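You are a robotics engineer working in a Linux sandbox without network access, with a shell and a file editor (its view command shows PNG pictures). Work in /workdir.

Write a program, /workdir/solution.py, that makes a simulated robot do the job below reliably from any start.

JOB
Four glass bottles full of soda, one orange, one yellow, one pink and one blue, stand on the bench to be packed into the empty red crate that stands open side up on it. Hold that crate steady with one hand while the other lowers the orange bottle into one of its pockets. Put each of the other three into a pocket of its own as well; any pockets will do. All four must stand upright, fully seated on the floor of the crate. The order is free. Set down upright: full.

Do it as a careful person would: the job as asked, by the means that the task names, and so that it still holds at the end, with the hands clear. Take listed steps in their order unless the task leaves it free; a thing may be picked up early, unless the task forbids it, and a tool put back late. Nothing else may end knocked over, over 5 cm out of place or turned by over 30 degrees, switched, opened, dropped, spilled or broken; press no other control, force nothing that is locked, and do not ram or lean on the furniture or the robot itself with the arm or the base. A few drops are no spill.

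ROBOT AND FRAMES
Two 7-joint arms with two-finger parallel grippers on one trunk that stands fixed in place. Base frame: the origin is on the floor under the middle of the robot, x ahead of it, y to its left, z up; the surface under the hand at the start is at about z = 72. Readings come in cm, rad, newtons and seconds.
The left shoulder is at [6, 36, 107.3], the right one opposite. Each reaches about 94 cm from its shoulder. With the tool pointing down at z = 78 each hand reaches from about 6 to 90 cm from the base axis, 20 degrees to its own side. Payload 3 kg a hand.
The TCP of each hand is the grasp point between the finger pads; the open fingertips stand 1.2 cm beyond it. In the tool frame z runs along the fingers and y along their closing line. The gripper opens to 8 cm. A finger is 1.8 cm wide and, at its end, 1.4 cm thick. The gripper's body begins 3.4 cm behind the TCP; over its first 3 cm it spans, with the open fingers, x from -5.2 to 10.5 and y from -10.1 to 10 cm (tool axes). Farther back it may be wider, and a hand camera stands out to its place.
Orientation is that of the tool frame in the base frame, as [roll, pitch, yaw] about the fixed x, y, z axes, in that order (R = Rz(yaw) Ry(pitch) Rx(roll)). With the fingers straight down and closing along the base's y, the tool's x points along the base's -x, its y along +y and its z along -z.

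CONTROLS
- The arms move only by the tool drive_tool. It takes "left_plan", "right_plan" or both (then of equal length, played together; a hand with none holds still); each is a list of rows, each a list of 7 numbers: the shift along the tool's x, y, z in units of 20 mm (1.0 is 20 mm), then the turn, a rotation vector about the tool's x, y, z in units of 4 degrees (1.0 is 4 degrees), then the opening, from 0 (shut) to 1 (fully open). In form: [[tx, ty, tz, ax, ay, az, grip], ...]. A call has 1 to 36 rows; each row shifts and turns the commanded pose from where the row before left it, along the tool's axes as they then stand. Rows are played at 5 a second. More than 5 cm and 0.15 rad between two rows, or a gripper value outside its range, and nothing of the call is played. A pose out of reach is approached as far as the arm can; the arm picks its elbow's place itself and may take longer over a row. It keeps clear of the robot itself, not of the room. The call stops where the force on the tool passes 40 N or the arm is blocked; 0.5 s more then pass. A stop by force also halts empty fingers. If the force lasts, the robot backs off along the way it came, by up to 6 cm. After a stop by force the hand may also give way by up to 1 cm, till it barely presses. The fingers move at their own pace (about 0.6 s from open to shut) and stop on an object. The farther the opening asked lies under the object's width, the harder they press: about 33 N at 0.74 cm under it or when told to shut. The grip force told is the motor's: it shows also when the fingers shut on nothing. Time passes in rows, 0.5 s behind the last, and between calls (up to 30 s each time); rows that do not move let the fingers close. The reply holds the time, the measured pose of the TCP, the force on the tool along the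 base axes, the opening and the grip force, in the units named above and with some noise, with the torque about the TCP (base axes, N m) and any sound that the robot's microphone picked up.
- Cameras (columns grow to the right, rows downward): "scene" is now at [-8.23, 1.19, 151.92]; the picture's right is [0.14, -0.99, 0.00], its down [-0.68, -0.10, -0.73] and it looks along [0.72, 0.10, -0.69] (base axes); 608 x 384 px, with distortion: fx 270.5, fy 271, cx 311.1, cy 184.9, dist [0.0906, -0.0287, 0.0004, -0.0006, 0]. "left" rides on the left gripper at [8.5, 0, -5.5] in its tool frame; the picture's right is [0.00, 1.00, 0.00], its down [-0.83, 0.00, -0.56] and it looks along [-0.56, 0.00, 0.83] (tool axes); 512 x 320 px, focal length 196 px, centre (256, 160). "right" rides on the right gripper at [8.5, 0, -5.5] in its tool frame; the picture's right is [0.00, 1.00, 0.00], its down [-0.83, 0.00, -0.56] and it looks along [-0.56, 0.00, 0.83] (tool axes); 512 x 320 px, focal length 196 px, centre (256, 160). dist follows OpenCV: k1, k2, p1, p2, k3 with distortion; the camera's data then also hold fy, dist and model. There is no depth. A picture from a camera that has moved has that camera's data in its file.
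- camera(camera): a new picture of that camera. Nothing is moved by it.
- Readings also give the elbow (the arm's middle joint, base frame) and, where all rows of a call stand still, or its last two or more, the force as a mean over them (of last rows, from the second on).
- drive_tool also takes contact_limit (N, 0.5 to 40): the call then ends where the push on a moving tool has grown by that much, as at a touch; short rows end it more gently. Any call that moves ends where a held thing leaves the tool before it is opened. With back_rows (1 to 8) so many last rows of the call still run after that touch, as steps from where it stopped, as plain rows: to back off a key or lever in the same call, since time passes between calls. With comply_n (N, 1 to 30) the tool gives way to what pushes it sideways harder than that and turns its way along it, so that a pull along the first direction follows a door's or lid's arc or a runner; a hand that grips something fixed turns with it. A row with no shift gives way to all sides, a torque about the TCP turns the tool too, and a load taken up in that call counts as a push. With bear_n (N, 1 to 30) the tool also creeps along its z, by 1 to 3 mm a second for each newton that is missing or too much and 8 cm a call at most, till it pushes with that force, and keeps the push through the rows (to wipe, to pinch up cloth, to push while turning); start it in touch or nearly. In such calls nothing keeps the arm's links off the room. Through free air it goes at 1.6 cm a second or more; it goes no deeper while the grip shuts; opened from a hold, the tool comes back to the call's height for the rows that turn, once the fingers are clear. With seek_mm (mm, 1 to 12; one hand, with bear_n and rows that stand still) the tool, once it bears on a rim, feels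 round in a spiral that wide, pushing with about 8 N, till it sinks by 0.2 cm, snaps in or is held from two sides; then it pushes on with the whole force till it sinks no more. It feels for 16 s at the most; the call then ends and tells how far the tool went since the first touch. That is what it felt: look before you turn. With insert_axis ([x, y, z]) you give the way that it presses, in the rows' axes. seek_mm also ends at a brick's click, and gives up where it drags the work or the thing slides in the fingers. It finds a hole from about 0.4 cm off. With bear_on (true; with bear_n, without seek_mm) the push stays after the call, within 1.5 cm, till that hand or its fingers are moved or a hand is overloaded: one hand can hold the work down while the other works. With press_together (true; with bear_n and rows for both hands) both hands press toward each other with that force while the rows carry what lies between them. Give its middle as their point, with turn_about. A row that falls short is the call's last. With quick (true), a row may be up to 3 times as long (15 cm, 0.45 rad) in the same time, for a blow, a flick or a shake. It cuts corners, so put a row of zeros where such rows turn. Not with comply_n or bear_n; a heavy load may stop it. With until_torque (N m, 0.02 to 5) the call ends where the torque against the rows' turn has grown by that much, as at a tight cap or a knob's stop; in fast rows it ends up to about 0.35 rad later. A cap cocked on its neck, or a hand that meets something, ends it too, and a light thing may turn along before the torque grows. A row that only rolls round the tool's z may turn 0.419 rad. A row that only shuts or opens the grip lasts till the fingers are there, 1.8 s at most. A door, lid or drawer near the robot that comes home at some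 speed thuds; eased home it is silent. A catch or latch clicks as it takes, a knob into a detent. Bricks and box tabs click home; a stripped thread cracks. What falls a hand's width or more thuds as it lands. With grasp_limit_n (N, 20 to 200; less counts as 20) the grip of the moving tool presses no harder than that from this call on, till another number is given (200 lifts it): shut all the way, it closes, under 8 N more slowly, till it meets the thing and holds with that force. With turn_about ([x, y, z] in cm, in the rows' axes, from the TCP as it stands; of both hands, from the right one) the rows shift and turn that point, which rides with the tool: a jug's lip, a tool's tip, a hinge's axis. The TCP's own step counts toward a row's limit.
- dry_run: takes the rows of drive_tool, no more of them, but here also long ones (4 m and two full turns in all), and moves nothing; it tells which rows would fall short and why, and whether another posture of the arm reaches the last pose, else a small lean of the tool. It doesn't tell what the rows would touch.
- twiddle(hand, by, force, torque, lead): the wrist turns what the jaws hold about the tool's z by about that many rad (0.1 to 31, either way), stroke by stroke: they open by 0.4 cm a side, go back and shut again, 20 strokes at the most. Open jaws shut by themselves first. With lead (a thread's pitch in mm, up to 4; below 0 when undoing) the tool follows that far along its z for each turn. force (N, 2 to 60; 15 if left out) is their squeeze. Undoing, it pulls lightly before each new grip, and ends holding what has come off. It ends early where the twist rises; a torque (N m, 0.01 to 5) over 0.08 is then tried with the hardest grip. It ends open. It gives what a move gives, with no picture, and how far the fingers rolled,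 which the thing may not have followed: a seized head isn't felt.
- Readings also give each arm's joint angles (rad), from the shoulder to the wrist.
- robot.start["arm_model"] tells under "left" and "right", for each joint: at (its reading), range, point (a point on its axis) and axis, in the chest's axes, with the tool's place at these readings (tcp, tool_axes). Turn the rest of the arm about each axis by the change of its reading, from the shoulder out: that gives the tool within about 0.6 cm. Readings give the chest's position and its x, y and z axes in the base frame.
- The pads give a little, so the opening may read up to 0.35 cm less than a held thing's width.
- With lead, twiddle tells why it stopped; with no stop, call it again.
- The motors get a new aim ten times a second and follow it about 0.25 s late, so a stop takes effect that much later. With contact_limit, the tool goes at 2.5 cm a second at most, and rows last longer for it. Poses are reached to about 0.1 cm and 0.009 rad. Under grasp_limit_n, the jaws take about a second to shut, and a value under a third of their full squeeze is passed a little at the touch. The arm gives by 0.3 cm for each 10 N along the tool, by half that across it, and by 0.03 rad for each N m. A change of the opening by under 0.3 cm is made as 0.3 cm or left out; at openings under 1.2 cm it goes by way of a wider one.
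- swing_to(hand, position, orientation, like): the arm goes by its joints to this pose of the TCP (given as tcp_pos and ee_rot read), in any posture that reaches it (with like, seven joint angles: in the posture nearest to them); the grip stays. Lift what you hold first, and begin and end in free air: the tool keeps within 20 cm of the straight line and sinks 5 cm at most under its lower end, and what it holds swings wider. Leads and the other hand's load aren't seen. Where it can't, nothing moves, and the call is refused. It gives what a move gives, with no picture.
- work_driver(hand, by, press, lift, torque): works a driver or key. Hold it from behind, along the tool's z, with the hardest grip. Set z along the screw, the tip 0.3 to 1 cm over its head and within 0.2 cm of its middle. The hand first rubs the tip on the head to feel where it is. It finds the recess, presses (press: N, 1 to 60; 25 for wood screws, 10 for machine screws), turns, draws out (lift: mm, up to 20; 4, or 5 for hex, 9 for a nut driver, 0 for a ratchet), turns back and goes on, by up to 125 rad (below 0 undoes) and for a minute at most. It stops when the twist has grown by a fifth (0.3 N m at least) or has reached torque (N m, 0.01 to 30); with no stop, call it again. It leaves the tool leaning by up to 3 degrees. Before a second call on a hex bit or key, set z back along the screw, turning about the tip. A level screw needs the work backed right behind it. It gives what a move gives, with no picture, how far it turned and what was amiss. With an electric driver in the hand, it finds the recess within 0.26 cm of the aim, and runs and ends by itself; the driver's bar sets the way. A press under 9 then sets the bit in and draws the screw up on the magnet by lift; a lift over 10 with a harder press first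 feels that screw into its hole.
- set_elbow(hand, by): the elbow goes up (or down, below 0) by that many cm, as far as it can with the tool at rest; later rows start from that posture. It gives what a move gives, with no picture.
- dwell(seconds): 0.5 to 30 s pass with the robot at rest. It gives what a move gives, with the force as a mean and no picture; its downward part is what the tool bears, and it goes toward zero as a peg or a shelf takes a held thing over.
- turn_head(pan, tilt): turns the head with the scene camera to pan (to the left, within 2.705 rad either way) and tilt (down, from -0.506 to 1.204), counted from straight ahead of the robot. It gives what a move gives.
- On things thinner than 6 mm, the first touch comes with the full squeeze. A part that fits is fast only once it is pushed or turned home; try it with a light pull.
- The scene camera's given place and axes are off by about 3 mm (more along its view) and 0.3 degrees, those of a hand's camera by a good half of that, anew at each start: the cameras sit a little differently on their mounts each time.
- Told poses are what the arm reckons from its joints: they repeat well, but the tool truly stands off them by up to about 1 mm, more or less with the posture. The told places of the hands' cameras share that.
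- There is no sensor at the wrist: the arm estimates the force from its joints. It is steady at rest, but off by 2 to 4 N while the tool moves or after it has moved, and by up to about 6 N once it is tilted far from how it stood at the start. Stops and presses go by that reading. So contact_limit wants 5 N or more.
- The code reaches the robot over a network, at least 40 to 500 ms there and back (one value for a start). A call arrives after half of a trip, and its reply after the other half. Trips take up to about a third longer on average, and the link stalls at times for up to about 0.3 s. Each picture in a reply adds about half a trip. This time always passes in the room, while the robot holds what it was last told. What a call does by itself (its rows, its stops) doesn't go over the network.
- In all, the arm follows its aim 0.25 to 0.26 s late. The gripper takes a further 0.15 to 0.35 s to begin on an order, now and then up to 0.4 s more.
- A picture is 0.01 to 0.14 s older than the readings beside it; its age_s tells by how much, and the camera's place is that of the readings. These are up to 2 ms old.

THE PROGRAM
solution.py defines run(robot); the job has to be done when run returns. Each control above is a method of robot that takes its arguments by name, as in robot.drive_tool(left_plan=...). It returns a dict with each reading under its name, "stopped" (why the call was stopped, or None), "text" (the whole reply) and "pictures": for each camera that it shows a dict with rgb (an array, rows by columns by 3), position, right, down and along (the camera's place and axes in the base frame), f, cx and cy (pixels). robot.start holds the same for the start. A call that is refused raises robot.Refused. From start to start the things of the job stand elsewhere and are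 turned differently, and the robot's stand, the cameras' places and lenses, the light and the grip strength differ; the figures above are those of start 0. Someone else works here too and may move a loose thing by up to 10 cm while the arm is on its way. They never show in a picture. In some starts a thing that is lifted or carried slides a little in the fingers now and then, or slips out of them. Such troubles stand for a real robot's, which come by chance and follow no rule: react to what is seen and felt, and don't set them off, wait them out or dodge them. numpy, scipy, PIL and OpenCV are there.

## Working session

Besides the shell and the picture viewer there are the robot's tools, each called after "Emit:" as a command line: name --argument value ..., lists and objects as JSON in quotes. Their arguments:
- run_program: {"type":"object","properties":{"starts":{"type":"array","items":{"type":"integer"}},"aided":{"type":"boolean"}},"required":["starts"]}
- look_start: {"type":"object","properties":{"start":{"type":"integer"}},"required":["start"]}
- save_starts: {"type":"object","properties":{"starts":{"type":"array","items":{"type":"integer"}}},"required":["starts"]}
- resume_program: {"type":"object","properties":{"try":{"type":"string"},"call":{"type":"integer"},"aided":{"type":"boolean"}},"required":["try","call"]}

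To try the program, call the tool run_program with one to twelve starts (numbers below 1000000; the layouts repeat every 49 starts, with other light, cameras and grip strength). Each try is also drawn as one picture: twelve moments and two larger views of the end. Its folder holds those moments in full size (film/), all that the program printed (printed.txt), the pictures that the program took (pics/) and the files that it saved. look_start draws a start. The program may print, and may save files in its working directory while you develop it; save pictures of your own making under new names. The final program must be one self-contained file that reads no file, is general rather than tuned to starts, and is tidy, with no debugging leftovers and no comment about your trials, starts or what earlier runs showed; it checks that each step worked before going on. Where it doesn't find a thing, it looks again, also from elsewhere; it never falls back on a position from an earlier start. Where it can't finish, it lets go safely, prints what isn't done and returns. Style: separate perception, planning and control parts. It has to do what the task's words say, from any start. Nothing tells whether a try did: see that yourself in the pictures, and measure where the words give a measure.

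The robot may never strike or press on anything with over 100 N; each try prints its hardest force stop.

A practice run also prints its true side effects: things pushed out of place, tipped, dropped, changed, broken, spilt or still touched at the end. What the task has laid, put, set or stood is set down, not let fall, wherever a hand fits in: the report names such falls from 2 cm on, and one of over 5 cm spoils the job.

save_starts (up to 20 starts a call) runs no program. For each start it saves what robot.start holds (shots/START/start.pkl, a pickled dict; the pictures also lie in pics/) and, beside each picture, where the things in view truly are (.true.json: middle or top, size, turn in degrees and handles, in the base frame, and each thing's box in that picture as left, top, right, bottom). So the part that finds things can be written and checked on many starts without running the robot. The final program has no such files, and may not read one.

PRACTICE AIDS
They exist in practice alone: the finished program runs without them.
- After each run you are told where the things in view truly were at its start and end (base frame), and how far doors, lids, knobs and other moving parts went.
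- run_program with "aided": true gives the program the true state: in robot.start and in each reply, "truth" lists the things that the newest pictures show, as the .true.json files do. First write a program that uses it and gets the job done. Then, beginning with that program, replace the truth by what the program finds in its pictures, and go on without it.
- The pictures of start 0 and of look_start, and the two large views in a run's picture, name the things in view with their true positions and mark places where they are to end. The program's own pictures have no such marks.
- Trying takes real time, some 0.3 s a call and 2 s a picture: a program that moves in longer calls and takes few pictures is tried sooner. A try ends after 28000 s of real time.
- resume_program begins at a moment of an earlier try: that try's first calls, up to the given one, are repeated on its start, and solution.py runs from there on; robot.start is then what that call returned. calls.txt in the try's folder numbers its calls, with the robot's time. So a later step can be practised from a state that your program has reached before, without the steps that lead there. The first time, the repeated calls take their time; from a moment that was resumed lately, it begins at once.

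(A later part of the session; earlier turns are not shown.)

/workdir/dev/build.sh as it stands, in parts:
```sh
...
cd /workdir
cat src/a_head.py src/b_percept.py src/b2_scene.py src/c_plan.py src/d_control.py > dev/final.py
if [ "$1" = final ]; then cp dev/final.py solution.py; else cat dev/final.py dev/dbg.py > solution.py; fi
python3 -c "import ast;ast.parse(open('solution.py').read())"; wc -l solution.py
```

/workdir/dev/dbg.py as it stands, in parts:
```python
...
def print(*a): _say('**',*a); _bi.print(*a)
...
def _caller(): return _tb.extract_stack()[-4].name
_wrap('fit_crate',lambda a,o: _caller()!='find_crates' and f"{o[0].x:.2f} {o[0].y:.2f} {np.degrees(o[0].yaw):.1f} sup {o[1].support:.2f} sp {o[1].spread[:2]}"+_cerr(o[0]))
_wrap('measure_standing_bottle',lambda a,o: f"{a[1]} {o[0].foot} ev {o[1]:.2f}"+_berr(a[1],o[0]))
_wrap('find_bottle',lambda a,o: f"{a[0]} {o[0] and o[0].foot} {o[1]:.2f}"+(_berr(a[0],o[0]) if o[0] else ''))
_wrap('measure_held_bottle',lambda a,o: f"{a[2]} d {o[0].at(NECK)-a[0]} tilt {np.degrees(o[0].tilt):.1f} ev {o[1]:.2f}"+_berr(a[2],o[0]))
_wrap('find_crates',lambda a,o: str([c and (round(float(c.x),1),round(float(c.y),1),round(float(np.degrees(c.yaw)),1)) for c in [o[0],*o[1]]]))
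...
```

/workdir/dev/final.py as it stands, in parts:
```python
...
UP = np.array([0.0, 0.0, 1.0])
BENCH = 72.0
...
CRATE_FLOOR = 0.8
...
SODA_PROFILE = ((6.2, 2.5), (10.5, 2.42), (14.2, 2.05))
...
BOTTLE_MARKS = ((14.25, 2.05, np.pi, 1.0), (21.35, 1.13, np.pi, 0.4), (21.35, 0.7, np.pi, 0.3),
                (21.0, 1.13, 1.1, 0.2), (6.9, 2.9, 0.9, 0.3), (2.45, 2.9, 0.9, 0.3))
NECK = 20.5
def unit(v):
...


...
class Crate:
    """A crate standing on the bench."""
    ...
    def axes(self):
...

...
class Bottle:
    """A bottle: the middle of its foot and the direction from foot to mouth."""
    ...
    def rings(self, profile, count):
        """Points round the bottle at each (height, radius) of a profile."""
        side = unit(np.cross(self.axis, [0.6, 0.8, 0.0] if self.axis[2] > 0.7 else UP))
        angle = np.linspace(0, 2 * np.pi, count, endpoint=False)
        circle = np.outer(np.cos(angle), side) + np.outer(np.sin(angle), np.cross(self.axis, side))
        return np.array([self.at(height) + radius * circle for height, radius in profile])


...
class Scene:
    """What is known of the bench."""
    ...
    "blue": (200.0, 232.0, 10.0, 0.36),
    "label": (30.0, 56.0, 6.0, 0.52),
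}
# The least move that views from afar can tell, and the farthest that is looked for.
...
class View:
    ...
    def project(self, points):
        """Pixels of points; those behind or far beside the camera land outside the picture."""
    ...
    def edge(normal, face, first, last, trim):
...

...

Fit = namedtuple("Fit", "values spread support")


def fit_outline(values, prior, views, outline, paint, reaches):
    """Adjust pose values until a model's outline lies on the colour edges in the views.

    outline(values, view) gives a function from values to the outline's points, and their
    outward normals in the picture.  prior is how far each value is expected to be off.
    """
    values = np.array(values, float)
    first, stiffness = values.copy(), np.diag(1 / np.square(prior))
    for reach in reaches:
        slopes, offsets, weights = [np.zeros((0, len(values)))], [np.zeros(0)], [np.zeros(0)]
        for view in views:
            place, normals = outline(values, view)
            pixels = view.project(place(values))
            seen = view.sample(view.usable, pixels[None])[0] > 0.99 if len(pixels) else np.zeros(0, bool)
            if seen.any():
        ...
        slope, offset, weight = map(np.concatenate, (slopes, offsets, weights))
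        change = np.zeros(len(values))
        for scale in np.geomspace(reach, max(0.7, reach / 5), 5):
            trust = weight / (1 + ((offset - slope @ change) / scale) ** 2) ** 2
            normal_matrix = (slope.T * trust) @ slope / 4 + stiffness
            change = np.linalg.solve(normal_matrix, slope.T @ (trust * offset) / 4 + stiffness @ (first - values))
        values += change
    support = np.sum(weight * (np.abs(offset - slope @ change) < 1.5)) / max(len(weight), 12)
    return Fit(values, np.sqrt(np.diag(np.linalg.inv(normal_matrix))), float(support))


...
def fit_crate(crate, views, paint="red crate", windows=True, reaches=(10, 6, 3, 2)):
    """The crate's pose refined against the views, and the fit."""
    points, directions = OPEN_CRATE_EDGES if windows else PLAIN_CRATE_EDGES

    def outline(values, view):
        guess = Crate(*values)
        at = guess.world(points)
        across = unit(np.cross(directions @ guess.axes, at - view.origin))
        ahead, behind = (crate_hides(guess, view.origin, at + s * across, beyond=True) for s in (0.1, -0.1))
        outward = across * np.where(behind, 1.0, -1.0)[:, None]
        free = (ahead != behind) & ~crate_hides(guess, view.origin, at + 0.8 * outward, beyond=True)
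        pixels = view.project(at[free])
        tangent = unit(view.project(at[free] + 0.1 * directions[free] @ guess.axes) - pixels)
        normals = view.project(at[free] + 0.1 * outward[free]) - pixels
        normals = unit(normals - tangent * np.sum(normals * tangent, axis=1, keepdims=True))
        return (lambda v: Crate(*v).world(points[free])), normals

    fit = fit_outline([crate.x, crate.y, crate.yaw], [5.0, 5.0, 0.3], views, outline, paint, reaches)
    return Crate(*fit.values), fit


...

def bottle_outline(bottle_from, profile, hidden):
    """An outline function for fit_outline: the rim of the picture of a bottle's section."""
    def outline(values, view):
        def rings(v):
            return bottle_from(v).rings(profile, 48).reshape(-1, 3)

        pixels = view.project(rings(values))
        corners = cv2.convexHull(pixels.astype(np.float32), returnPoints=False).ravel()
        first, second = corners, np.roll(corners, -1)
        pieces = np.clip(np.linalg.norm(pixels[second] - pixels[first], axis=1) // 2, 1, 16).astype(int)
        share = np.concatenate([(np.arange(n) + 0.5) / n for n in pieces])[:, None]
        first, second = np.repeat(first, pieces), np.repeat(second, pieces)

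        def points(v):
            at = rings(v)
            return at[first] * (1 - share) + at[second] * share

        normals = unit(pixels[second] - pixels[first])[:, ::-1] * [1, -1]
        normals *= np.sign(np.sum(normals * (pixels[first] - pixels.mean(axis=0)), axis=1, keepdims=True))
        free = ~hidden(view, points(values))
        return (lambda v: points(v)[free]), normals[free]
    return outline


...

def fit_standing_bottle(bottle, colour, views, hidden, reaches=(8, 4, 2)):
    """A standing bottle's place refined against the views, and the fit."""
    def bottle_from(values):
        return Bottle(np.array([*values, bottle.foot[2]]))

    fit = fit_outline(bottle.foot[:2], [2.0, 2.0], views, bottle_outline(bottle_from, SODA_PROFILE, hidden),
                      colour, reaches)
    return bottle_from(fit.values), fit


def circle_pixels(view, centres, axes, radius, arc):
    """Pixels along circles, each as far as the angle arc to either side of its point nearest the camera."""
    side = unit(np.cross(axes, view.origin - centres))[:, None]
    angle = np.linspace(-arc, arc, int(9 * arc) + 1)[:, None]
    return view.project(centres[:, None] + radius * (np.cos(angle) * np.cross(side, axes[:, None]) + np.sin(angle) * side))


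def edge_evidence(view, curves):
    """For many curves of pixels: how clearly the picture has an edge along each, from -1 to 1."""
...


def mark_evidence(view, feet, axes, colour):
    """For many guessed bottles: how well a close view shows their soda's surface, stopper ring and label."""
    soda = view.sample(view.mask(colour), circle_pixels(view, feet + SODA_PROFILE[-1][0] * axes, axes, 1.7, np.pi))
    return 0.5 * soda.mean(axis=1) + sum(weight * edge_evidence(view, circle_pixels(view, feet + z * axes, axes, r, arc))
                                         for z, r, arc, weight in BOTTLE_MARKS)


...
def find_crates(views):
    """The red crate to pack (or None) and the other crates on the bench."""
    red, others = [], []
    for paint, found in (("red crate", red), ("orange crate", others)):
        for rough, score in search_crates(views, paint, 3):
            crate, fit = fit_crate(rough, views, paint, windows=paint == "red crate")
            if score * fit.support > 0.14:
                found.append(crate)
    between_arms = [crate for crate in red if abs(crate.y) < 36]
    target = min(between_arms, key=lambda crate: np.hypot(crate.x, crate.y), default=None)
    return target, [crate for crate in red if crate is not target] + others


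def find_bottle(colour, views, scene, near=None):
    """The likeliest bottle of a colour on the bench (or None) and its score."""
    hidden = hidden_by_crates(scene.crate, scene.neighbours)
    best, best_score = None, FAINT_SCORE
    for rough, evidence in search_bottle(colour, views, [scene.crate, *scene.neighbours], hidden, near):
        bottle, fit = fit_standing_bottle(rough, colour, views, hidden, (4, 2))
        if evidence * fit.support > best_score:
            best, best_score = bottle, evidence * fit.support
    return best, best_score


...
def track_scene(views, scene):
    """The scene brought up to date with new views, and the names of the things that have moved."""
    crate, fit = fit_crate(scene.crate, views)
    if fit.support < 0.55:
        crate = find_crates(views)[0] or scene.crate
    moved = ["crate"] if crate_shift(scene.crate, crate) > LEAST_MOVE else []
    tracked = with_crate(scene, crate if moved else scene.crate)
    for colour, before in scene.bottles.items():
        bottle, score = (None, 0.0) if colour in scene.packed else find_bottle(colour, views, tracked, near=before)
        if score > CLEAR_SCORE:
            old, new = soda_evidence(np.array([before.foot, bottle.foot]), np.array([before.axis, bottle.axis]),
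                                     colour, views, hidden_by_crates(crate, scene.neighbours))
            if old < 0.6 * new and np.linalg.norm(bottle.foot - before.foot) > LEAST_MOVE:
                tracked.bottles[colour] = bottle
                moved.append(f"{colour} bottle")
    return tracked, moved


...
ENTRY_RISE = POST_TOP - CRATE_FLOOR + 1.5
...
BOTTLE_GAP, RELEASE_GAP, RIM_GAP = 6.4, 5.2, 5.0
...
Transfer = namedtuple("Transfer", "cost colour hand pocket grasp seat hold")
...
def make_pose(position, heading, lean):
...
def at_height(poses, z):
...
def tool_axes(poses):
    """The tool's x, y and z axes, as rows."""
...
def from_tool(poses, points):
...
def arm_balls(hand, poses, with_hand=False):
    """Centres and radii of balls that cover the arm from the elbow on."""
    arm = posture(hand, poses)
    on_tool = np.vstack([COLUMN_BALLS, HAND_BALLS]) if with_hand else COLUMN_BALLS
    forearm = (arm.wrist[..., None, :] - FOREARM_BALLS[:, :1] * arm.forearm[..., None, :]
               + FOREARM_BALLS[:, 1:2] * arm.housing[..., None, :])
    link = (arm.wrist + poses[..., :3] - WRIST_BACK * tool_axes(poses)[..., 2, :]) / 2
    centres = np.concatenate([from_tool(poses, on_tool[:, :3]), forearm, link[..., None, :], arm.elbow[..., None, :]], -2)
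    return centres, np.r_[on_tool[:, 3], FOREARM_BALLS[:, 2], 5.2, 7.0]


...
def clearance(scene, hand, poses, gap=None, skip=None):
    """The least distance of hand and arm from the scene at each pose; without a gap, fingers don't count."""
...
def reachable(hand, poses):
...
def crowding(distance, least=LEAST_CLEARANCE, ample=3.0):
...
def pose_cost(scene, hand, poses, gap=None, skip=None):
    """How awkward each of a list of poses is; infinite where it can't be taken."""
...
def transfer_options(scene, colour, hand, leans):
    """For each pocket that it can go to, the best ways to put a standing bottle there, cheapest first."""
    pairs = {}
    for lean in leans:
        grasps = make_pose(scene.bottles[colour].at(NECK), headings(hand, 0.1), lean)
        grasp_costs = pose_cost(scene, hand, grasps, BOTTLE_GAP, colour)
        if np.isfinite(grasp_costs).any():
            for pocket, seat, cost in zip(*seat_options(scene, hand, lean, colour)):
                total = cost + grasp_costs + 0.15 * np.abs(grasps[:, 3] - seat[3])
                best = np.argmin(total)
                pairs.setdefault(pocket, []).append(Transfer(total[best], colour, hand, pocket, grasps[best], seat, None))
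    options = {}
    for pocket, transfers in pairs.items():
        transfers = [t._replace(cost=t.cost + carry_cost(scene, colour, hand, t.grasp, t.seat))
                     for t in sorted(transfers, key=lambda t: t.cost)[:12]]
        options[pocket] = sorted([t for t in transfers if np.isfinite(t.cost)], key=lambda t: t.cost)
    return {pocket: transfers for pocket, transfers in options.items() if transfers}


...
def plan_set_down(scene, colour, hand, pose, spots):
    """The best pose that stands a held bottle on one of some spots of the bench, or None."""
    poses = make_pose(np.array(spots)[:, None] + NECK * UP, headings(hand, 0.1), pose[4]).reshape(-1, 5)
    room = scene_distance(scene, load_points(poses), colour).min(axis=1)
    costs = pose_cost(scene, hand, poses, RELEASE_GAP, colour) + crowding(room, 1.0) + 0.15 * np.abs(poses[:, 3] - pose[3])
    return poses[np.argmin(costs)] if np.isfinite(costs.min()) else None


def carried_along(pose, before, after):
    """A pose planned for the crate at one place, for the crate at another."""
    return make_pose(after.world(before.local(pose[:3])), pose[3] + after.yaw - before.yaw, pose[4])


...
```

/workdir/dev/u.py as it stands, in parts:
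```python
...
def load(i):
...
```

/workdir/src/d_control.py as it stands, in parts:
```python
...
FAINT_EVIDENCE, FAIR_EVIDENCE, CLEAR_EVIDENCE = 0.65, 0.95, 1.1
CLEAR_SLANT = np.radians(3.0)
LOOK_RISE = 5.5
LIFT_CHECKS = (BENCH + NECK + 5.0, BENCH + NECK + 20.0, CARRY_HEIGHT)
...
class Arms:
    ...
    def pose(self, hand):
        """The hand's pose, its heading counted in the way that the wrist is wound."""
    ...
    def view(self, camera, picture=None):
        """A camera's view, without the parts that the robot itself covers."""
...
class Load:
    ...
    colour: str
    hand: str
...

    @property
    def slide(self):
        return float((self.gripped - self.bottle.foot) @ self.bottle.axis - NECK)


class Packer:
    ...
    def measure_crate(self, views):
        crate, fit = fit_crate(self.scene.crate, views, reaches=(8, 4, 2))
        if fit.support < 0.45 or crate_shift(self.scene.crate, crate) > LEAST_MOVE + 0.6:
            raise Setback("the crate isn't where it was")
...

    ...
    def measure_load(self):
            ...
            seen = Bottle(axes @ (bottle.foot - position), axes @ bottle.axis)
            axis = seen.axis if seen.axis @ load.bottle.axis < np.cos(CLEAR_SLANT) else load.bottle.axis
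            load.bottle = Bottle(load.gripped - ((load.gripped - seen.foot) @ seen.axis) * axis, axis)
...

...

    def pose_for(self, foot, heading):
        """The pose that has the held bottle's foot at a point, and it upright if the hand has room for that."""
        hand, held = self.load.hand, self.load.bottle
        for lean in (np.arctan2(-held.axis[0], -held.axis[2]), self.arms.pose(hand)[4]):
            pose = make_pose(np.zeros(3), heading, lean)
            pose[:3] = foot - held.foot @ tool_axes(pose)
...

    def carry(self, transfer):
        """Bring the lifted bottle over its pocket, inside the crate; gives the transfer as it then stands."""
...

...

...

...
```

```bash
cd /workdir && python3 - <<'E'
def sub(path, old, new):
    s=open(path).read(); assert s.count(old)==1,(path,old,s.count(old)); open(path,'w').write(s.replace(old,new))
P='src/b_percept.py'; S='src/b2_scene.py'; D='src/d_control.py'; H='src/a_head.py'; C='src/c_plan.py'
sub(D,"CLEAR_SLANT = np.radians(3.0)\n","# How far one picture corrects a held bottle's slant, which can only be about the closing line.\nSLANT_GAIN = np.array([0.6, 0.0, 0.6])\n")
sub(D,"axis = seen.axis if seen.axis @ load.bottle.axis < np.cos(CLEAR_SLANT) else load.bottle.axis","axis = unit(load.bottle.axis + SLANT_GAIN * (seen.axis - load.bottle.axis))")
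s=open(D).read(); a=s.index('    def pose_for'); b=s.index('    def carry(self')
open(D,'w').write(s[:a]+'''    def pose_for(self, foot, heading):
        hand = self.load.hand
        return placing_pose(self.scene, hand, self.load.bottle, foot, heading, self.arms.pose(hand)[4])

'''+s[b:])
sub(C,'''def carried_along(''','''def placing_pose(scene, hand, held, foot, heading, lean):
    """The pose that has a held bottle's foot at a point: upright if there is room and reach, else with this lean."""
    poses = make_pose(np.zeros(3), heading, [np.arctan2(-held.axis[0], -held.axis[2]), lean])
    poses[:, :3] = foot - held.foot @ tool_axes(poses)
    lowest = poses[0, 2] - foot[2] + BENCH + CRATE_FLOOR
    ends = at_height(poses[[0, 0]], [lowest, lowest + ENTRY_RISE])
    return poses[0 if reachable(hand, ends).all() and clearance(scene, hand, ends).min() > 0.1 else 1]


def carried_along(''')
# long lines
sub(P,"    return view.project(centres[:, None] + radius * (np.cos(angle) * np.cross(side, axes[:, None]) + np.sin(angle) * side))",
"    outward = np.cos(angle) * np.cross(side, axes[:, None]) + np.sin(angle) * side\n    return view.project(centres[:, None] + radius * outward)")
sub(P,'''    return 0.5 * soda.mean(axis=1) + sum(weight * edge_evidence(view, circle_pixels(view, feet + z * axes, axes, r, arc))
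                                         for z, r, arc, weight in BOTTLE_MARKS)''','''    edges = sum(weight * edge_evidence(view, circle_pixels(view, feet + z * axes, axes, radius, arc))
                for z, radius, arc, weight in BOTTLE_MARKS)
    return 0.5 * soda.mean(axis=1) + edges''')
sub(C,"    centres = np.concatenate([from_tool(poses, on_tool[:, :3]), forearm, link[..., None, :], arm.elbow[..., None, :]], -2)",
"    joints = np.stack([link, arm.elbow], axis=-2)\n    centres = np.concatenate([from_tool(poses, on_tool[:, :3]), forearm, joints], axis=-2)")
sub(C,"                pairs.setdefault(pocket, []).append(Transfer(total[best], colour, hand, pocket, grasps[best], seat, None))",
"                transfer = Transfer(total[best], colour, hand, pocket, grasps[best], seat, hold=None)\n                pairs.setdefault(pocket, []).append(transfer)")
sub(C,"    costs = pose_cost(scene, hand, poses, RELEASE_GAP, colour) + crowding(room, 1.0) + 0.15 * np.abs(poses[:, 3] - pose[3])",
"    turn = np.abs(poses[:, 3] - pose[3])\n    costs = pose_cost(scene, hand, poses, RELEASE_GAP, colour) + crowding(room, 1.0) + 0.15 * turn")
# unused parts
sub(P,'''    "label": (30.0, 56.0, 6.0, 0.52),\n''','')
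sub(P,'''Fit = namedtuple("Fit", "values spread support")


''','')
sub(P,'''    outward normals in the picture.  prior is how far each value is expected to be off.
''','''    outward normals in the picture.  prior is how far each value is expected to be off.
    Gives the values and their support: the share of the outline that lies on an edge.
''')
sub(P,"    return Fit(values, np.sqrt(np.diag(np.linalg.inv(normal_matrix))), float(support))","    return values, float(support)")
sub(P,"refined against the views, and the fit.\"\"\"\n    points","refined against the views, and its support.\"\"\"\n    points")
sub(P,'''    fit = fit_outline([crate.x, crate.y, crate.yaw], [5.0, 5.0, 0.3], views, outline, paint, reaches)
    return Crate(*fit.values), fit''','''    values, support = fit_outline([crate.x, crate.y, crate.yaw], [5.0, 5.0, 0.3], views, outline, paint, reaches)
    return Crate(*values), support''')
sub(P,'''def fit_standing_bottle(bottle, colour, views, hidden, reaches=(8, 4, 2)):
    """A standing bottle's place refined against the views, and the fit."""''','''def fit_standing_bottle(bottle, colour, views, hidden):
    """A standing bottle's place refined against the views, and its support."""''')
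sub(P,'''    fit = fit_outline(bottle.foot[:2], [2.0, 2.0], views, bottle_outline(bottle_from, SODA_PROFILE, hidden),
                      colour, reaches)
    return bottle_from(fit.values), fit''','''    outline = soda_outline(bottle_from, hidden)
    values, support = fit_outline(bottle.foot[:2], [2.0, 2.0], views, outline, colour, reaches=(4, 2))
    return bottle_from(values), support''')
sub(P,'''def bottle_outline(bottle_from, profile, hidden):
    """An outline function for fit_outline: the rim of the picture of a bottle's section."""''','''def soda_outline(bottle_from, hidden):
    """An outline function for fit_outline: the rim of the picture of a bottle's soda."""''')
sub(P,"bottle_from(v).rings(profile, 48)","bottle_from(v).rings(SODA_PROFILE, 48)")
sub(S,'''            crate, fit = fit_crate(rough, views, paint, windows=paint == "red crate")
            if score * fit.support > 0.14:''','''            crate, support = fit_crate(rough, views, paint, windows=paint == "red crate")
            if score * support > 0.14:''')
sub(S,'''        bottle, fit = fit_standing_bottle(rough, colour, views, hidden, (4, 2))
        if evidence * fit.support > best_score:
            best, best_score = bottle, evidence * fit.support''','''        bottle, support = fit_standing_bottle(rough, colour, views, hidden)
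        if evidence * support > best_score:
            best, best_score = bottle, evidence * support''')
sub(S,'''    crate, fit = fit_crate(scene.crate, views)
    if fit.support < 0.55:''','''    crate, support = fit_crate(scene.crate, views)
    if support < 0.55:''')
sub(D,'''        crate, fit = fit_crate(self.scene.crate, views, reaches=(8, 4, 2))
        if fit.support < 0.45''','''        crate, support = fit_crate(self.scene.crate, views, reaches=(8, 4, 2))
        if support < 0.45''')
sub(H,'''    @property
    def tilt(self):
        return float(np.arccos(np.clip(self.axis[2], -1.0, 1.0)))

''','')
sub(H,"np.cross(self.axis, [0.6, 0.8, 0.0] if self.axis[2] > 0.7 else UP)","np.cross(self.axis, [0.6, 0.8, 0.0])")
sub('dev/dbg.py','''sup {o[1].support:.2f} sp {o[1].spread[:2]}"''','''sup {o[1]:.2f}"''')
sub('dev/dbg.py',"np.degrees(o[0].tilt)","np.degrees(np.arccos(o[0].axis[2]))")
E
dev/build.sh; awk 'length>120' dev/final.py; python3 - <<'E'
import ast,re
src=open('/workdir/dev/final.py').read(); t=ast.parse(src)
names=set()
for n in ast.walk(t):
    if isinstance(n,ast.FunctionDef): names.add(n.name)
for n in t.body:
    if isinstance(n,ast.Assign):
        for x in ast.walk(n.targets[0]):
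            if isinstance(x,ast.Name): names.add(x.id)
print('unused:',[n for n in names if len(re.findall(r'\b'+n+r'\b',src))<2])
print(len(src.split('\n')))
E
python3 - <<'E'
import numpy as np
exec(open('/workdir/dev/final.py').read())
sc=Scene(Crate(60,0,0.1),[])
p=make_pose([60,3,110],np.pi,0.1); ax=tool_axes(p)
held=Bottle(-NECK*(ax@UP),ax@UP)
print(placing_pose(sc,'left',held,np.array([58.,3,80]),np.pi,0.2))
E
```

```text
1459 solution.py
unused: ['run']
1388
[5.80000000e+01 3.00000000e+00 1.00500000e+02 3.14159265e+00
 1.00000000e-01]
```

Emit:
run_program --starts '[47,42,26,140,251,362,473,584,695,806]'

```text
start 47: the program ran to its end; ended at 413 s after 195 calls; force stops 0; side effects: none; picture: runs/013_start47/film.png
truly, at the start (base frame, cm): spare crate middle [69.0, -2.0, 89.5], turned -90.0 degrees; full orange soda middle [48.0, 8.9, 83.4], turned 148.0 degrees; full lemon soda middle [69.0, 28.0, 83.4], turned -90.0 degrees; full rose soda middle [56.6, -45.8, 83.4], turned 163.0 degrees; full blueberry soda middle [57.2, -36.8, 83.4], turned -96.0 degrees; marble middle [48.0, 8.9, 92.3], slid to 5.3 (shut 0.0, open 5.3)
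truly, at the end (base frame, cm): spare crate middle [68.9, -2.2, 89.5], turned -90.0 degrees; full orange soda middle [65.7, 1.6, 84.2], turned 5.0 degrees; full lemon soda middle [72.0, 1.4, 84.2], turned -24.0 degrees; full rose soda middle [72.1, -5.5, 84.2], turned 177.0 degrees; full blueberry soda middle [65.5, -12.6, 84.2], turned -94.0 degrees
truly, parts that move: marble slides from 0 (shut) to 53 (open) mm: 53 at the start, 53 to 53 on the way, 53 at the end
The orange bottle stands in pocket (2, 1).
Setback: the left hand didn't get through: stopped in row 8 (left hand): the held thing left the tool; the commanded pose is now the measured one.
The yellow bottle stands in pocket (2, 2).
The pink bottle stands in pocket (3, 2).
The blue bottle stands in pocket (4, 1).
All four are packed.

start 42: the program ran to its end; ended at 424 s after 189 calls; force stops 0; side effects: none; picture: runs/013_start42/film.png
truly, at the start (base frame, cm): spare crate middle [66.8, 5.4, 89.5], turned -87.0 degrees; full orange soda middle [59.2, 36.1, 83.4], turned -7.0 degrees; full lemon soda middle [53.5, 44.2, 83.4], turned 177.0 degrees; full rose soda middle [60.5, -30.3, 83.4], turned -92.0 degrees; full blueberry soda middle [55.4, -41.4, 83.4], turned 118.0 degrees
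truly, at the end (base frame, cm): spare crate middle [66.8, 5.4, 89.5], turned -87.0 degrees; full orange soda middle [70.2, 9.3, 84.2], turned 30.0 degrees; full lemon soda middle [70.3, 2.4, 84.2], turned 173.0 degrees; full rose soda middle [63.7, 2.0, 84.2], turned -96.0 degrees; full blueberry soda middle [64.1, -4.9, 84.2], turned 118.0 degrees
truly, parts that move: marble slides from 0 (shut) to 53 (open) mm: 53 at the start, 53 to 53 on the way, 53 at the end
The orange bottle stands in pocket (2, 2).
The yellow bottle stands in pocket (3, 2).
The pink bottle stands in pocket (3, 1).
The blue bottle stands in pocket (4, 1).
All four are packed.

start 26: the program ran to its end; ended at 362 s after 179 calls; force stops 0; side effects: none; picture: runs/013_start26/film.png
truly, at the start (base frame, cm): spare crate middle [59.0, 3.0, 89.5], turned -90.0 degrees; full orange soda middle [38.7, 21.7, 83.4], turned 65.0 degrees; full lemon soda middle [64.1, 30.4, 83.4], turned 88.0 degrees; full rose soda middle [55.2, -26.3, 83.4], turned -87.0 degrees; full blueberry soda middle [52.2, -43.8, 83.4], turned -22.0 degrees; marble middle [38.7, 21.7, 92.3], slid to 5.3 (shut 0.0, open 5.3)
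truly, at the end (base frame, cm): spare crate middle [59.0, 3.0, 89.5], turned -90.0 degrees; full orange soda middle [55.6, 6.6, 84.2], turned -63.0 degrees; full lemon soda middle [55.8, -7.2, 84.2], turned 53.0 degrees; full rose soda middle [62.1, 13.2, 84.2], turned -139.0 degrees; full blueberry soda middle [62.1, -0.4, 84.2], turned -25.0 degrees
truly, parts that move: marble slides from 0 (shut) to 53 (open) mm: 53 at the start, 53 to 53 on the way, 53 at the end
The orange bottle stands in pocket (2, 1).
The yellow bottle stands in pocket (4, 1).
The pink bottle stands in pocket (1, 2).
The blue bottle stands in pocket (3, 2).
All four are packed.

start 140: the program ran to its end; ended at 461 s after 197 calls; force stops 0; side effects: none; picture: runs/013_start140/film.png
truly, at the start (base frame, cm): spare crate middle [66.8, 5.4, 89.5], turned -87.0 degrees; full orange soda middle [59.2, 36.1, 83.4], turned -7.0 degrees; full lemon soda middle [53.5, 44.2, 83.4], turned 177.0 degrees; full rose soda middle [60.5, -30.3, 83.4], turned -92.0 degrees; full blueberry soda middle [55.4, -41.4, 83.4], turned 118.0 degrees; marble middle [59.2, 36.1, 92.3], slid to 5.3 (shut 0.0, open 5.3); marble middle [53.5, 44.2, 92.3], slid to 5.3 (shut 0.0, open 5.3)
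truly, at the end (base frame, cm): spare crate middle [66.9, 5.4, 89.5], turned -87.0 degrees; full orange soda middle [70.1, 9.4, 84.2], turned 30.0 degrees; full lemon soda middle [70.3, 2.4, 84.2], turned 168.0 degrees; full rose soda middle [64.0, 2.1, 84.2], turned -88.0 degrees; full blueberry soda middle [64.1, -5.1, 84.2], turned 121.0 degrees
truly, parts that move: marble slides from 0 (shut) to 53 (open) mm: 53 at the start, 53 to 53 on the way, 53 at the end
The orange bottle stands in pocket (2, 2).
The yellow bottle stands in pocket (3, 2).
Setback: the pink bottle slid in the jaws.
The pink bottle stands in pocket (3, 1).
The blue bottle stands in pocket (4, 1).
All four are packed.

start 251: the program ran to its end; ended at 358 s after 169 calls; force stops 0; side effects: none; picture: runs/013_start251/film.png
truly, at the start (base frame, cm): spare crate middle [55.6, -5.8, 89.5], turned -10.0 degrees; full orange soda middle [53.4, 36.7, 83.4], turned -96.0 degrees; full lemon soda middle [84.1, 40.1, 83.4], turned -107.0 degrees; full rose soda middle [43.2, -33.0, 83.4], turned -179.0 degrees; full blueberry soda middle [57.8, -43.5, 83.4], turned -117.0 degrees
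truly, at the end (base frame, cm): spare crate middle [55.6, -5.8, 89.5], turned -10.0 degrees; full orange soda middle [46.4, -0.5, 84.2], turned -92.0 degrees; full lemon soda middle [66.3, -4.3, 84.2], turned -165.0 degrees; full rose soda middle [52.4, -1.9, 84.2], turned -174.0 degrees; full blueberry soda middle [59.4, -3.1, 84.2], turned -112.0 degrees
truly, parts that move: marble slides from 0 (shut) to 53 (open) mm: 53 at the start, 53 to 53 on the way, 53 at the end
The orange bottle stands in pocket (1, 2).
The yellow bottle stands in pocket (4, 2).
The pink bottle stands in pocket (2, 2).
The blue bottle stands in pocket (3, 2).
All four are packed.

start 362: the program ran to its end; ended at 348 s after 170 calls; force stops 0; side effects: none; picture: runs/013_start362/film.png
truly, at the start (base frame, cm): spare crate middle [65.5, 7.0, 89.5], turned -88.0 degrees; full orange soda middle [60.1, 38.7, 83.4], turned 165.0 degrees; full lemon soda middle [73.1, 48.4, 83.4], turned -89.0 degrees; full rose soda middle [58.6, -30.6, 83.4], turned 90.0 degrees; full blueberry soda middle [68.8, -26.9, 83.4], turned 112.0 degrees
truly, at the end (base frame, cm): spare crate middle [65.4, 6.9, 89.5], turned -88.0 degrees; full orange soda middle [61.7, 10.1, 84.2], turned 155.0 degrees; full lemon soda middle [68.4, 10.3, 84.2], turned -96.0 degrees; full rose soda middle [68.8, 3.2, 84.2], turned 96.0 degrees; full blueberry soda middle [61.9, 3.3, 84.2], turned 107.0 degrees
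truly, parts that move: marble slides from 0 (shut) to 53 (open) mm: 53 at the start, 53 to 53 on the way, 53 at the end
The orange bottle stands in pocket (2, 1).
The yellow bottle stands in pocket (2, 2).
The pink bottle stands in pocket (3, 2).
The blue bottle stands in pocket (3, 1).
All four are packed.

start 473: the program ran to its end; ended at 531 s after 250 calls; force stops 0; side effects: none; picture: runs/013_start473/film.png
truly, at the start (base frame, cm): spare crate middle [66.1, -1.4, 89.5], turned 89.0 degrees; full orange soda middle [46.8, 23.5, 83.4], turned 86.0 degrees; full lemon soda middle [76.5, 31.0, 83.4], turned -73.0 degrees; full rose soda middle [49.2, -36.8, 83.4], turned 94.0 degrees; full blueberry soda middle [68.0, -42.0, 83.4], turned 21.0 degrees; marble middle [46.8, 23.5, 92.3], slid to 5.3 (shut 0.0, open 5.3)
truly, at the end (base frame, cm): spare crate middle [66.1, -1.4, 89.5], turned 89.0 degrees; full orange soda middle [69.4, 8.8, 84.2], turned 116.0 degrees; full lemon soda middle [62.9, 2.2, 84.2], turned -64.0 degrees; full rose soda middle [69.2, -4.7, 84.2], turned 95.0 degrees; full blueberry soda middle [62.6, -11.4, 84.2], turned 44.0 degrees
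truly, parts that move: marble slides from 0 (shut) to 53 (open) mm: 53 at the start, 53 to 53 on the way, 53 at the end
The orange bottle stands in pocket (1, 2).
The yellow bottle stands in pocket (2, 1).
The pink bottle stands in pocket (3, 2).
Setback: the blue bottle slid in the jaws.
Setback: the blue bottle slid in the jaws.
The blue bottle stands in pocket (4, 1).
All four are packed.

start 584: the program ran to its end; ended at 412 s after 210 calls; force stops 0; side effects: none; picture: runs/013_start584/film.png
truly, at the start (base frame, cm): spare crate middle [67.2, -11.4, 89.5], turned 88.0 degrees; full orange soda middle [58.1, 36.4, 83.4], turned -6.0 degrees; full lemon soda middle [78.8, 24.6, 83.4], turned 18.0 degrees; full rose soda middle [55.6, -49.8, 83.4], turned 95.0 degrees; full blueberry soda middle [63.8, -49.0, 83.4], turned -9.0 degrees
truly, at the end (base frame, cm): spare crate middle [67.2, -11.5, 89.5], turned 88.0 degrees; full orange soda middle [70.7, -1.6, 84.2], turned 6.0 degrees; full lemon soda middle [64.1, -0.9, 84.2], turned 25.0 degrees; full rose soda middle [70.5, -8.4, 84.2], turned 100.0 degrees; full blueberry soda middle [70.3, -15.0, 84.2], turned -3.0 degrees
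truly, parts that move: marble slides from 0 (shut) to 53 (open) mm: 53 at the start, 53 to 53 on the way, 53 at the end
Setback: the crate isn't where it was.
Setback: the crate isn't where it was.
The orange bottle stands in pocket (4, 1).
The yellow bottle stands in pocket (4, 2).
The pink bottle stands in pocket (3, 1).
The blue bottle stands in pocket (2, 1).
All four are packed.

start 695: the program ran to its end; ended at 361 s after 173 calls; force stops 0; side effects: none; picture: runs/013_start695/film.png
truly, at the start (base frame, cm): spare crate middle [56.3, -11.8, 89.5], turned -179.0 degrees; full orange soda middle [52.8, 10.5, 83.4], turned -106.0 degrees; full lemon soda middle [65.9, 25.2, 83.4], turned -173.0 degrees; full rose soda middle [59.5, -34.1, 83.4], turned -110.0 degrees; full blueberry soda middle [43.1, -41.4, 83.4], turned 96.0 degrees
truly, at the end (base frame, cm): spare crate middle [56.3, -11.7, 89.5], turned -179.0 degrees; full orange soda middle [66.3, -8.3, 84.2], turned 26.0 degrees; full lemon soda middle [52.7, -15.2, 84.2], turned -172.0 degrees; full rose soda middle [59.8, -8.5, 84.2], turned -113.0 degrees; full blueberry soda middle [53.0, -8.4, 84.2], turned 97.0 degrees
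truly, parts that move: marble slides from 0 (shut) to 53 (open) mm: 53 at the start, 53 to 53 on the way, 53 at the end
The orange bottle stands in pocket (4, 2).
The yellow bottle stands in pocket (2, 1).
The pink bottle stands in pocket (3, 2).
The blue bottle stands in pocket (2, 2).
All four are packed.

start 806: the program ran to its end; ended at 414 s after 167 calls; force stops 0; side effects: none; picture: runs/013_start806/film.png
truly, at the start (base frame, cm): spare crate middle [58.6, -6.0, 89.5], turned 86.0 degrees; full orange soda middle [60.8, 33.8, 83.4], turned -176.0 degrees; full lemon soda middle [46.7, 36.9, 83.4], turned -75.0 degrees; full rose soda middle [37.4, -24.1, 83.4], turned -89.0 degrees; full blueberry soda middle [45.3, -45.0, 83.4], turned 150.0 degrees
truly, at the end (base frame, cm): spare crate middle [58.6, -6.0, 89.5], turned 86.0 degrees; full orange soda middle [56.0, 4.6, 84.2], turned -179.0 degrees; full lemon soda middle [62.2, -2.9, 84.2], turned -75.0 degrees; full rose soda middle [54.8, -15.9, 84.2], turned 146.0 degrees; full blueberry soda middle [61.6, -9.4, 84.2], turned 150.0 degrees; seat pad middle [66.0, 70.3, 107.3], its own corners [[58.9, 91.4, 107.3], [48.7, 58.0, 107.5], [72.4, 49.9, 107.3], [82.6, 83.3, 107.4]], 100% lying open
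truly, parts that move: marble slides from 0 (shut) to 53 (open) mm: 53 at the start, 53 to 53 on the way, 53 at the end
The orange bottle stands in pocket (4, 2).
The yellow bottle stands in pocket (3, 1).
The pink bottle stands in pocket (1, 2).
The blue bottle stands in pocket (2, 1).
All four are packed.
```

```bash
cd /workdir; grep -n "find_crates\|fit_crate\|Setback\|plan_packing\|hold_crate/feel" runs/013_start584/dbg.txt | head -24 | cut -c1-170; python3 dev/sum.py 013 | grep == | cut -c1-100; python3 dev/slides.py 013 | grep -i "473\| 47 \|140" | cut -c1-300
```

```text
5:   >10 find_crates [(67.2, -11.5, 87.4), (98.5, -64.5, -16.3), (76.2, 69.9, 72.6)] [1.9s]
10:   >10 plan_packing |orange left c2.6 (4, 1) h220>222 l6 |yellow left c2.4 (4, 2) h134>132 l-6 |pink right c1.9 (3, 1) h146>147 l0 |blue right c1.7 (2, 1) h157>162 l0 
15:   >17 fit_crate 68.17 -11.30 89.1 sup 0.64 [0.1s]
20:** Setback: the crate isn't where it was.
24:   >26 find_crates [(67.2, -11.5, 87.5), (98.5, -64.5, -16.3), (81.1, 62.9, -17.7)] [1.0s]
29:   >26 plan_packing |orange left c2.6 (4, 1) h220>222 l6 |yellow left c2.4 (4, 2) h134>132 l-6 |pink right c1.8 (2, 1) h146>147 l0 |blue right c1.7 (3, 1) h157>162 l0 
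34:   >33 fit_crate 68.08 -11.36 89.2 sup 0.67 [0.1s]
39:** Setback: the crate isn't where it was.
46:   >48 find_crates [(67.3, -11.5, 87.7), (98.5, -64.6, -16.3), (76.1, 70.0, 72.5)] [1.4s]
51:   >48 plan_packing |orange left c2.6 (4, 1) h220>223 l6 |yellow left c2.4 (4, 2) h134>133 l-6 |pink right c1.9 (3, 1) h146>148 l0 |blue right c1.7 (2, 1) h157>163 l0 
56:   >55 fit_crate 68.14 -11.34 89.2 sup 0.64 [0.1s]
64:   >61 fit_crate 67.70 -10.74 87.0 sup 0.64 [0.1s]
70:  #63 t123.7 pack/hold_crate/feel r n9 [77.42, -33.14, 106.0] F[0.2, -0.1, 2.2] w4.99 g0.0 q7 0.066  
71:   >65 fit_crate 68.26 -10.64 87.2 sup 0.63 [0.1s]
88:   >84 fit_crate 67.84 -11.00 85.5 sup 0.49 [0.1s]
89:   >84 find_crates [(67.8, -11.0, 85.5), (98.6, -64.5, -16.5), (76.5, 71.0, 71.9)] [0.8s]
95:   >86 fit_crate 67.09 -11.50 87.6 sup 0.91 [0.0s]
98:   >88 fit_crate 67.07 -11.47 87.6 sup 0.91 [0.1s]
115:   >106 fit_crate 67.17 -11.50 87.4 sup 0.57 [0.1s]
133:   >123 fit_crate 67.70 -10.74 87.1 sup 0.62 [0.1s]
138:   >125 fit_crate 67.05 -11.57 87.5 sup 0.72 [0.0s]
141:   >127 fit_crate 67.10 -11.60 87.6 sup 0.71 [0.0s]
154:   >141 fit_crate 68.00 -10.78 87.5 sup 0.54 [0.1s]
155:   >141 find_crates [(68.0, -10.8, 87.5), (98.4, -64.8, -16.6), (81.2, 63.2, -16.2)] [0.7s]
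== 013_start26 minw 3.36 min held ev 1.16 min crate sup 0.52 catches 2
== 013_start42 minw 3.49 min held ev 1.24 min crate sup 0.58 catches 5
== 013_start47 minw 3.43 min held ev 1.21 min crate sup 0.7 catches 0
== 013_start140 minw 3.35 min held ev 1.28 min crate sup 0.65 catches 0
== 013_start251 minw 3.35 min held ev 1.15 min crate sup 0.77 catches 0
== 013_start362 minw 3.49 min held ev 1.32 min crate sup 0.71 catches 0
== 013_start473 minw 3.35 min held ev 0.97 min crate sup 0.57 catches 2
== 013_start584 minw 3.39 min held ev 1.4 min crate sup 0.48 catches 0
== 013_start695 minw 3.53 min held ev 1.24 min crate sup 0.72 catches 0
== 013_start806 minw 3.62 min held ev 1.32 min crate sup 0.74 catches 0
 47 30N 3.59:3.55 0.2 0.2 0.2 0.2 0.5 0.5 >3.43 | 31N 3.63: OUT | 30N 3.59:3.59 0.0 0.1 0.2 0.2 0.2 0.9 >3.47 | 30N 3.55:3.51 0.2 0.2 0.2 0.0 -0.1 0.2 >3.51 | 30N 3.67:3.67 0.0 -0.3 0.1 0.2 0.0 0.1 >3.63
140 25N 3.67:3.56 0.4 0.5 0.7 0.9 0.9 0.9 >3.35 | 24N 3.64:3.64 0.1 0.1 0.0 0.3 0.4 0.4 >3.46 | 25N 3.62:3.35 3.2 3.2 >5.24 | 25N 3.62:3.62 0.0 0.1 0.1 0.1 0.3 0.3 >3.47 | 25N 3.53:3.53 0.0 -0.1 0.9 1.0 0.9 0.9 >3.35
473 30N 3.64:3.49 0.2 0.2 0.3 0.3 0.3 0.5 >3.35 | 29N 3.64:3.64 0.1 0.1 0.2 0.6 0.6 0.6 >3.42 | 29N 3.67:3.67 0.0 0.0 0.0 0.0 0.0 0.0 >3.67 | 29N 3.64:3.42 1.8 1.9 >5.22 | 29N 3.64:3.35 2.9 2.7 >5.26 | 30N 3.64:3.53 0.1 0.1 0.2 0.2 0.3 0.3 0.3 >3.53
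```

```bash
cd /workdir && ls && ls src dev && cat dev/build.sh && wc -l src/*.py
```

```text
dev
pics
runs
shots
solution.py
src
src_v1
src_v2
start0
v
dev:
base.py
build.sh
catch.py
close.py
crates.pkl
dbg.py
e1.py
e2.py
final.py
hang.pkl
held.pkl
inject.py
lg.py
ls.py
m1.py
m2.py
m3.py
m4.py
mont.py
pics.py
sheet.py
show.sh
slides.py
sum.py
t1.py
t10.py
t11.py
t12.py
t13.py
t14.py
t15.py
t16.py
t17.py
t18.py
t19.py
t2.py
t20.py
t21.py
t22.py
t23.py
t24.py
t25.py
t26.py
t3.py
t4.py
t5.py
t6.py
t7.py
t8.py
t9.py
u.py

src:
a_head.py
b2_scene.py
b_percept.py
c_plan.py
d_control.py
#!/bin/bash
cd /workdir
cat src/a_head.py src/b_percept.py src/b2_scene.py src/c_plan.py src/d_control.py > dev/final.py
if [ "$1" = final ]; then cp dev/final.py solution.py; else cat dev/final.py dev/dbg.py > solution.py; fi
python3 -c "import ast;ast.parse(open('solution.py').read())"; wc -l solution.py
  108 src/a_head.py
   75 src/b2_scene.py
  377 src/b_percept.py
  352 src/c_plan.py
  475 src/d_control.py
 1387 total
```

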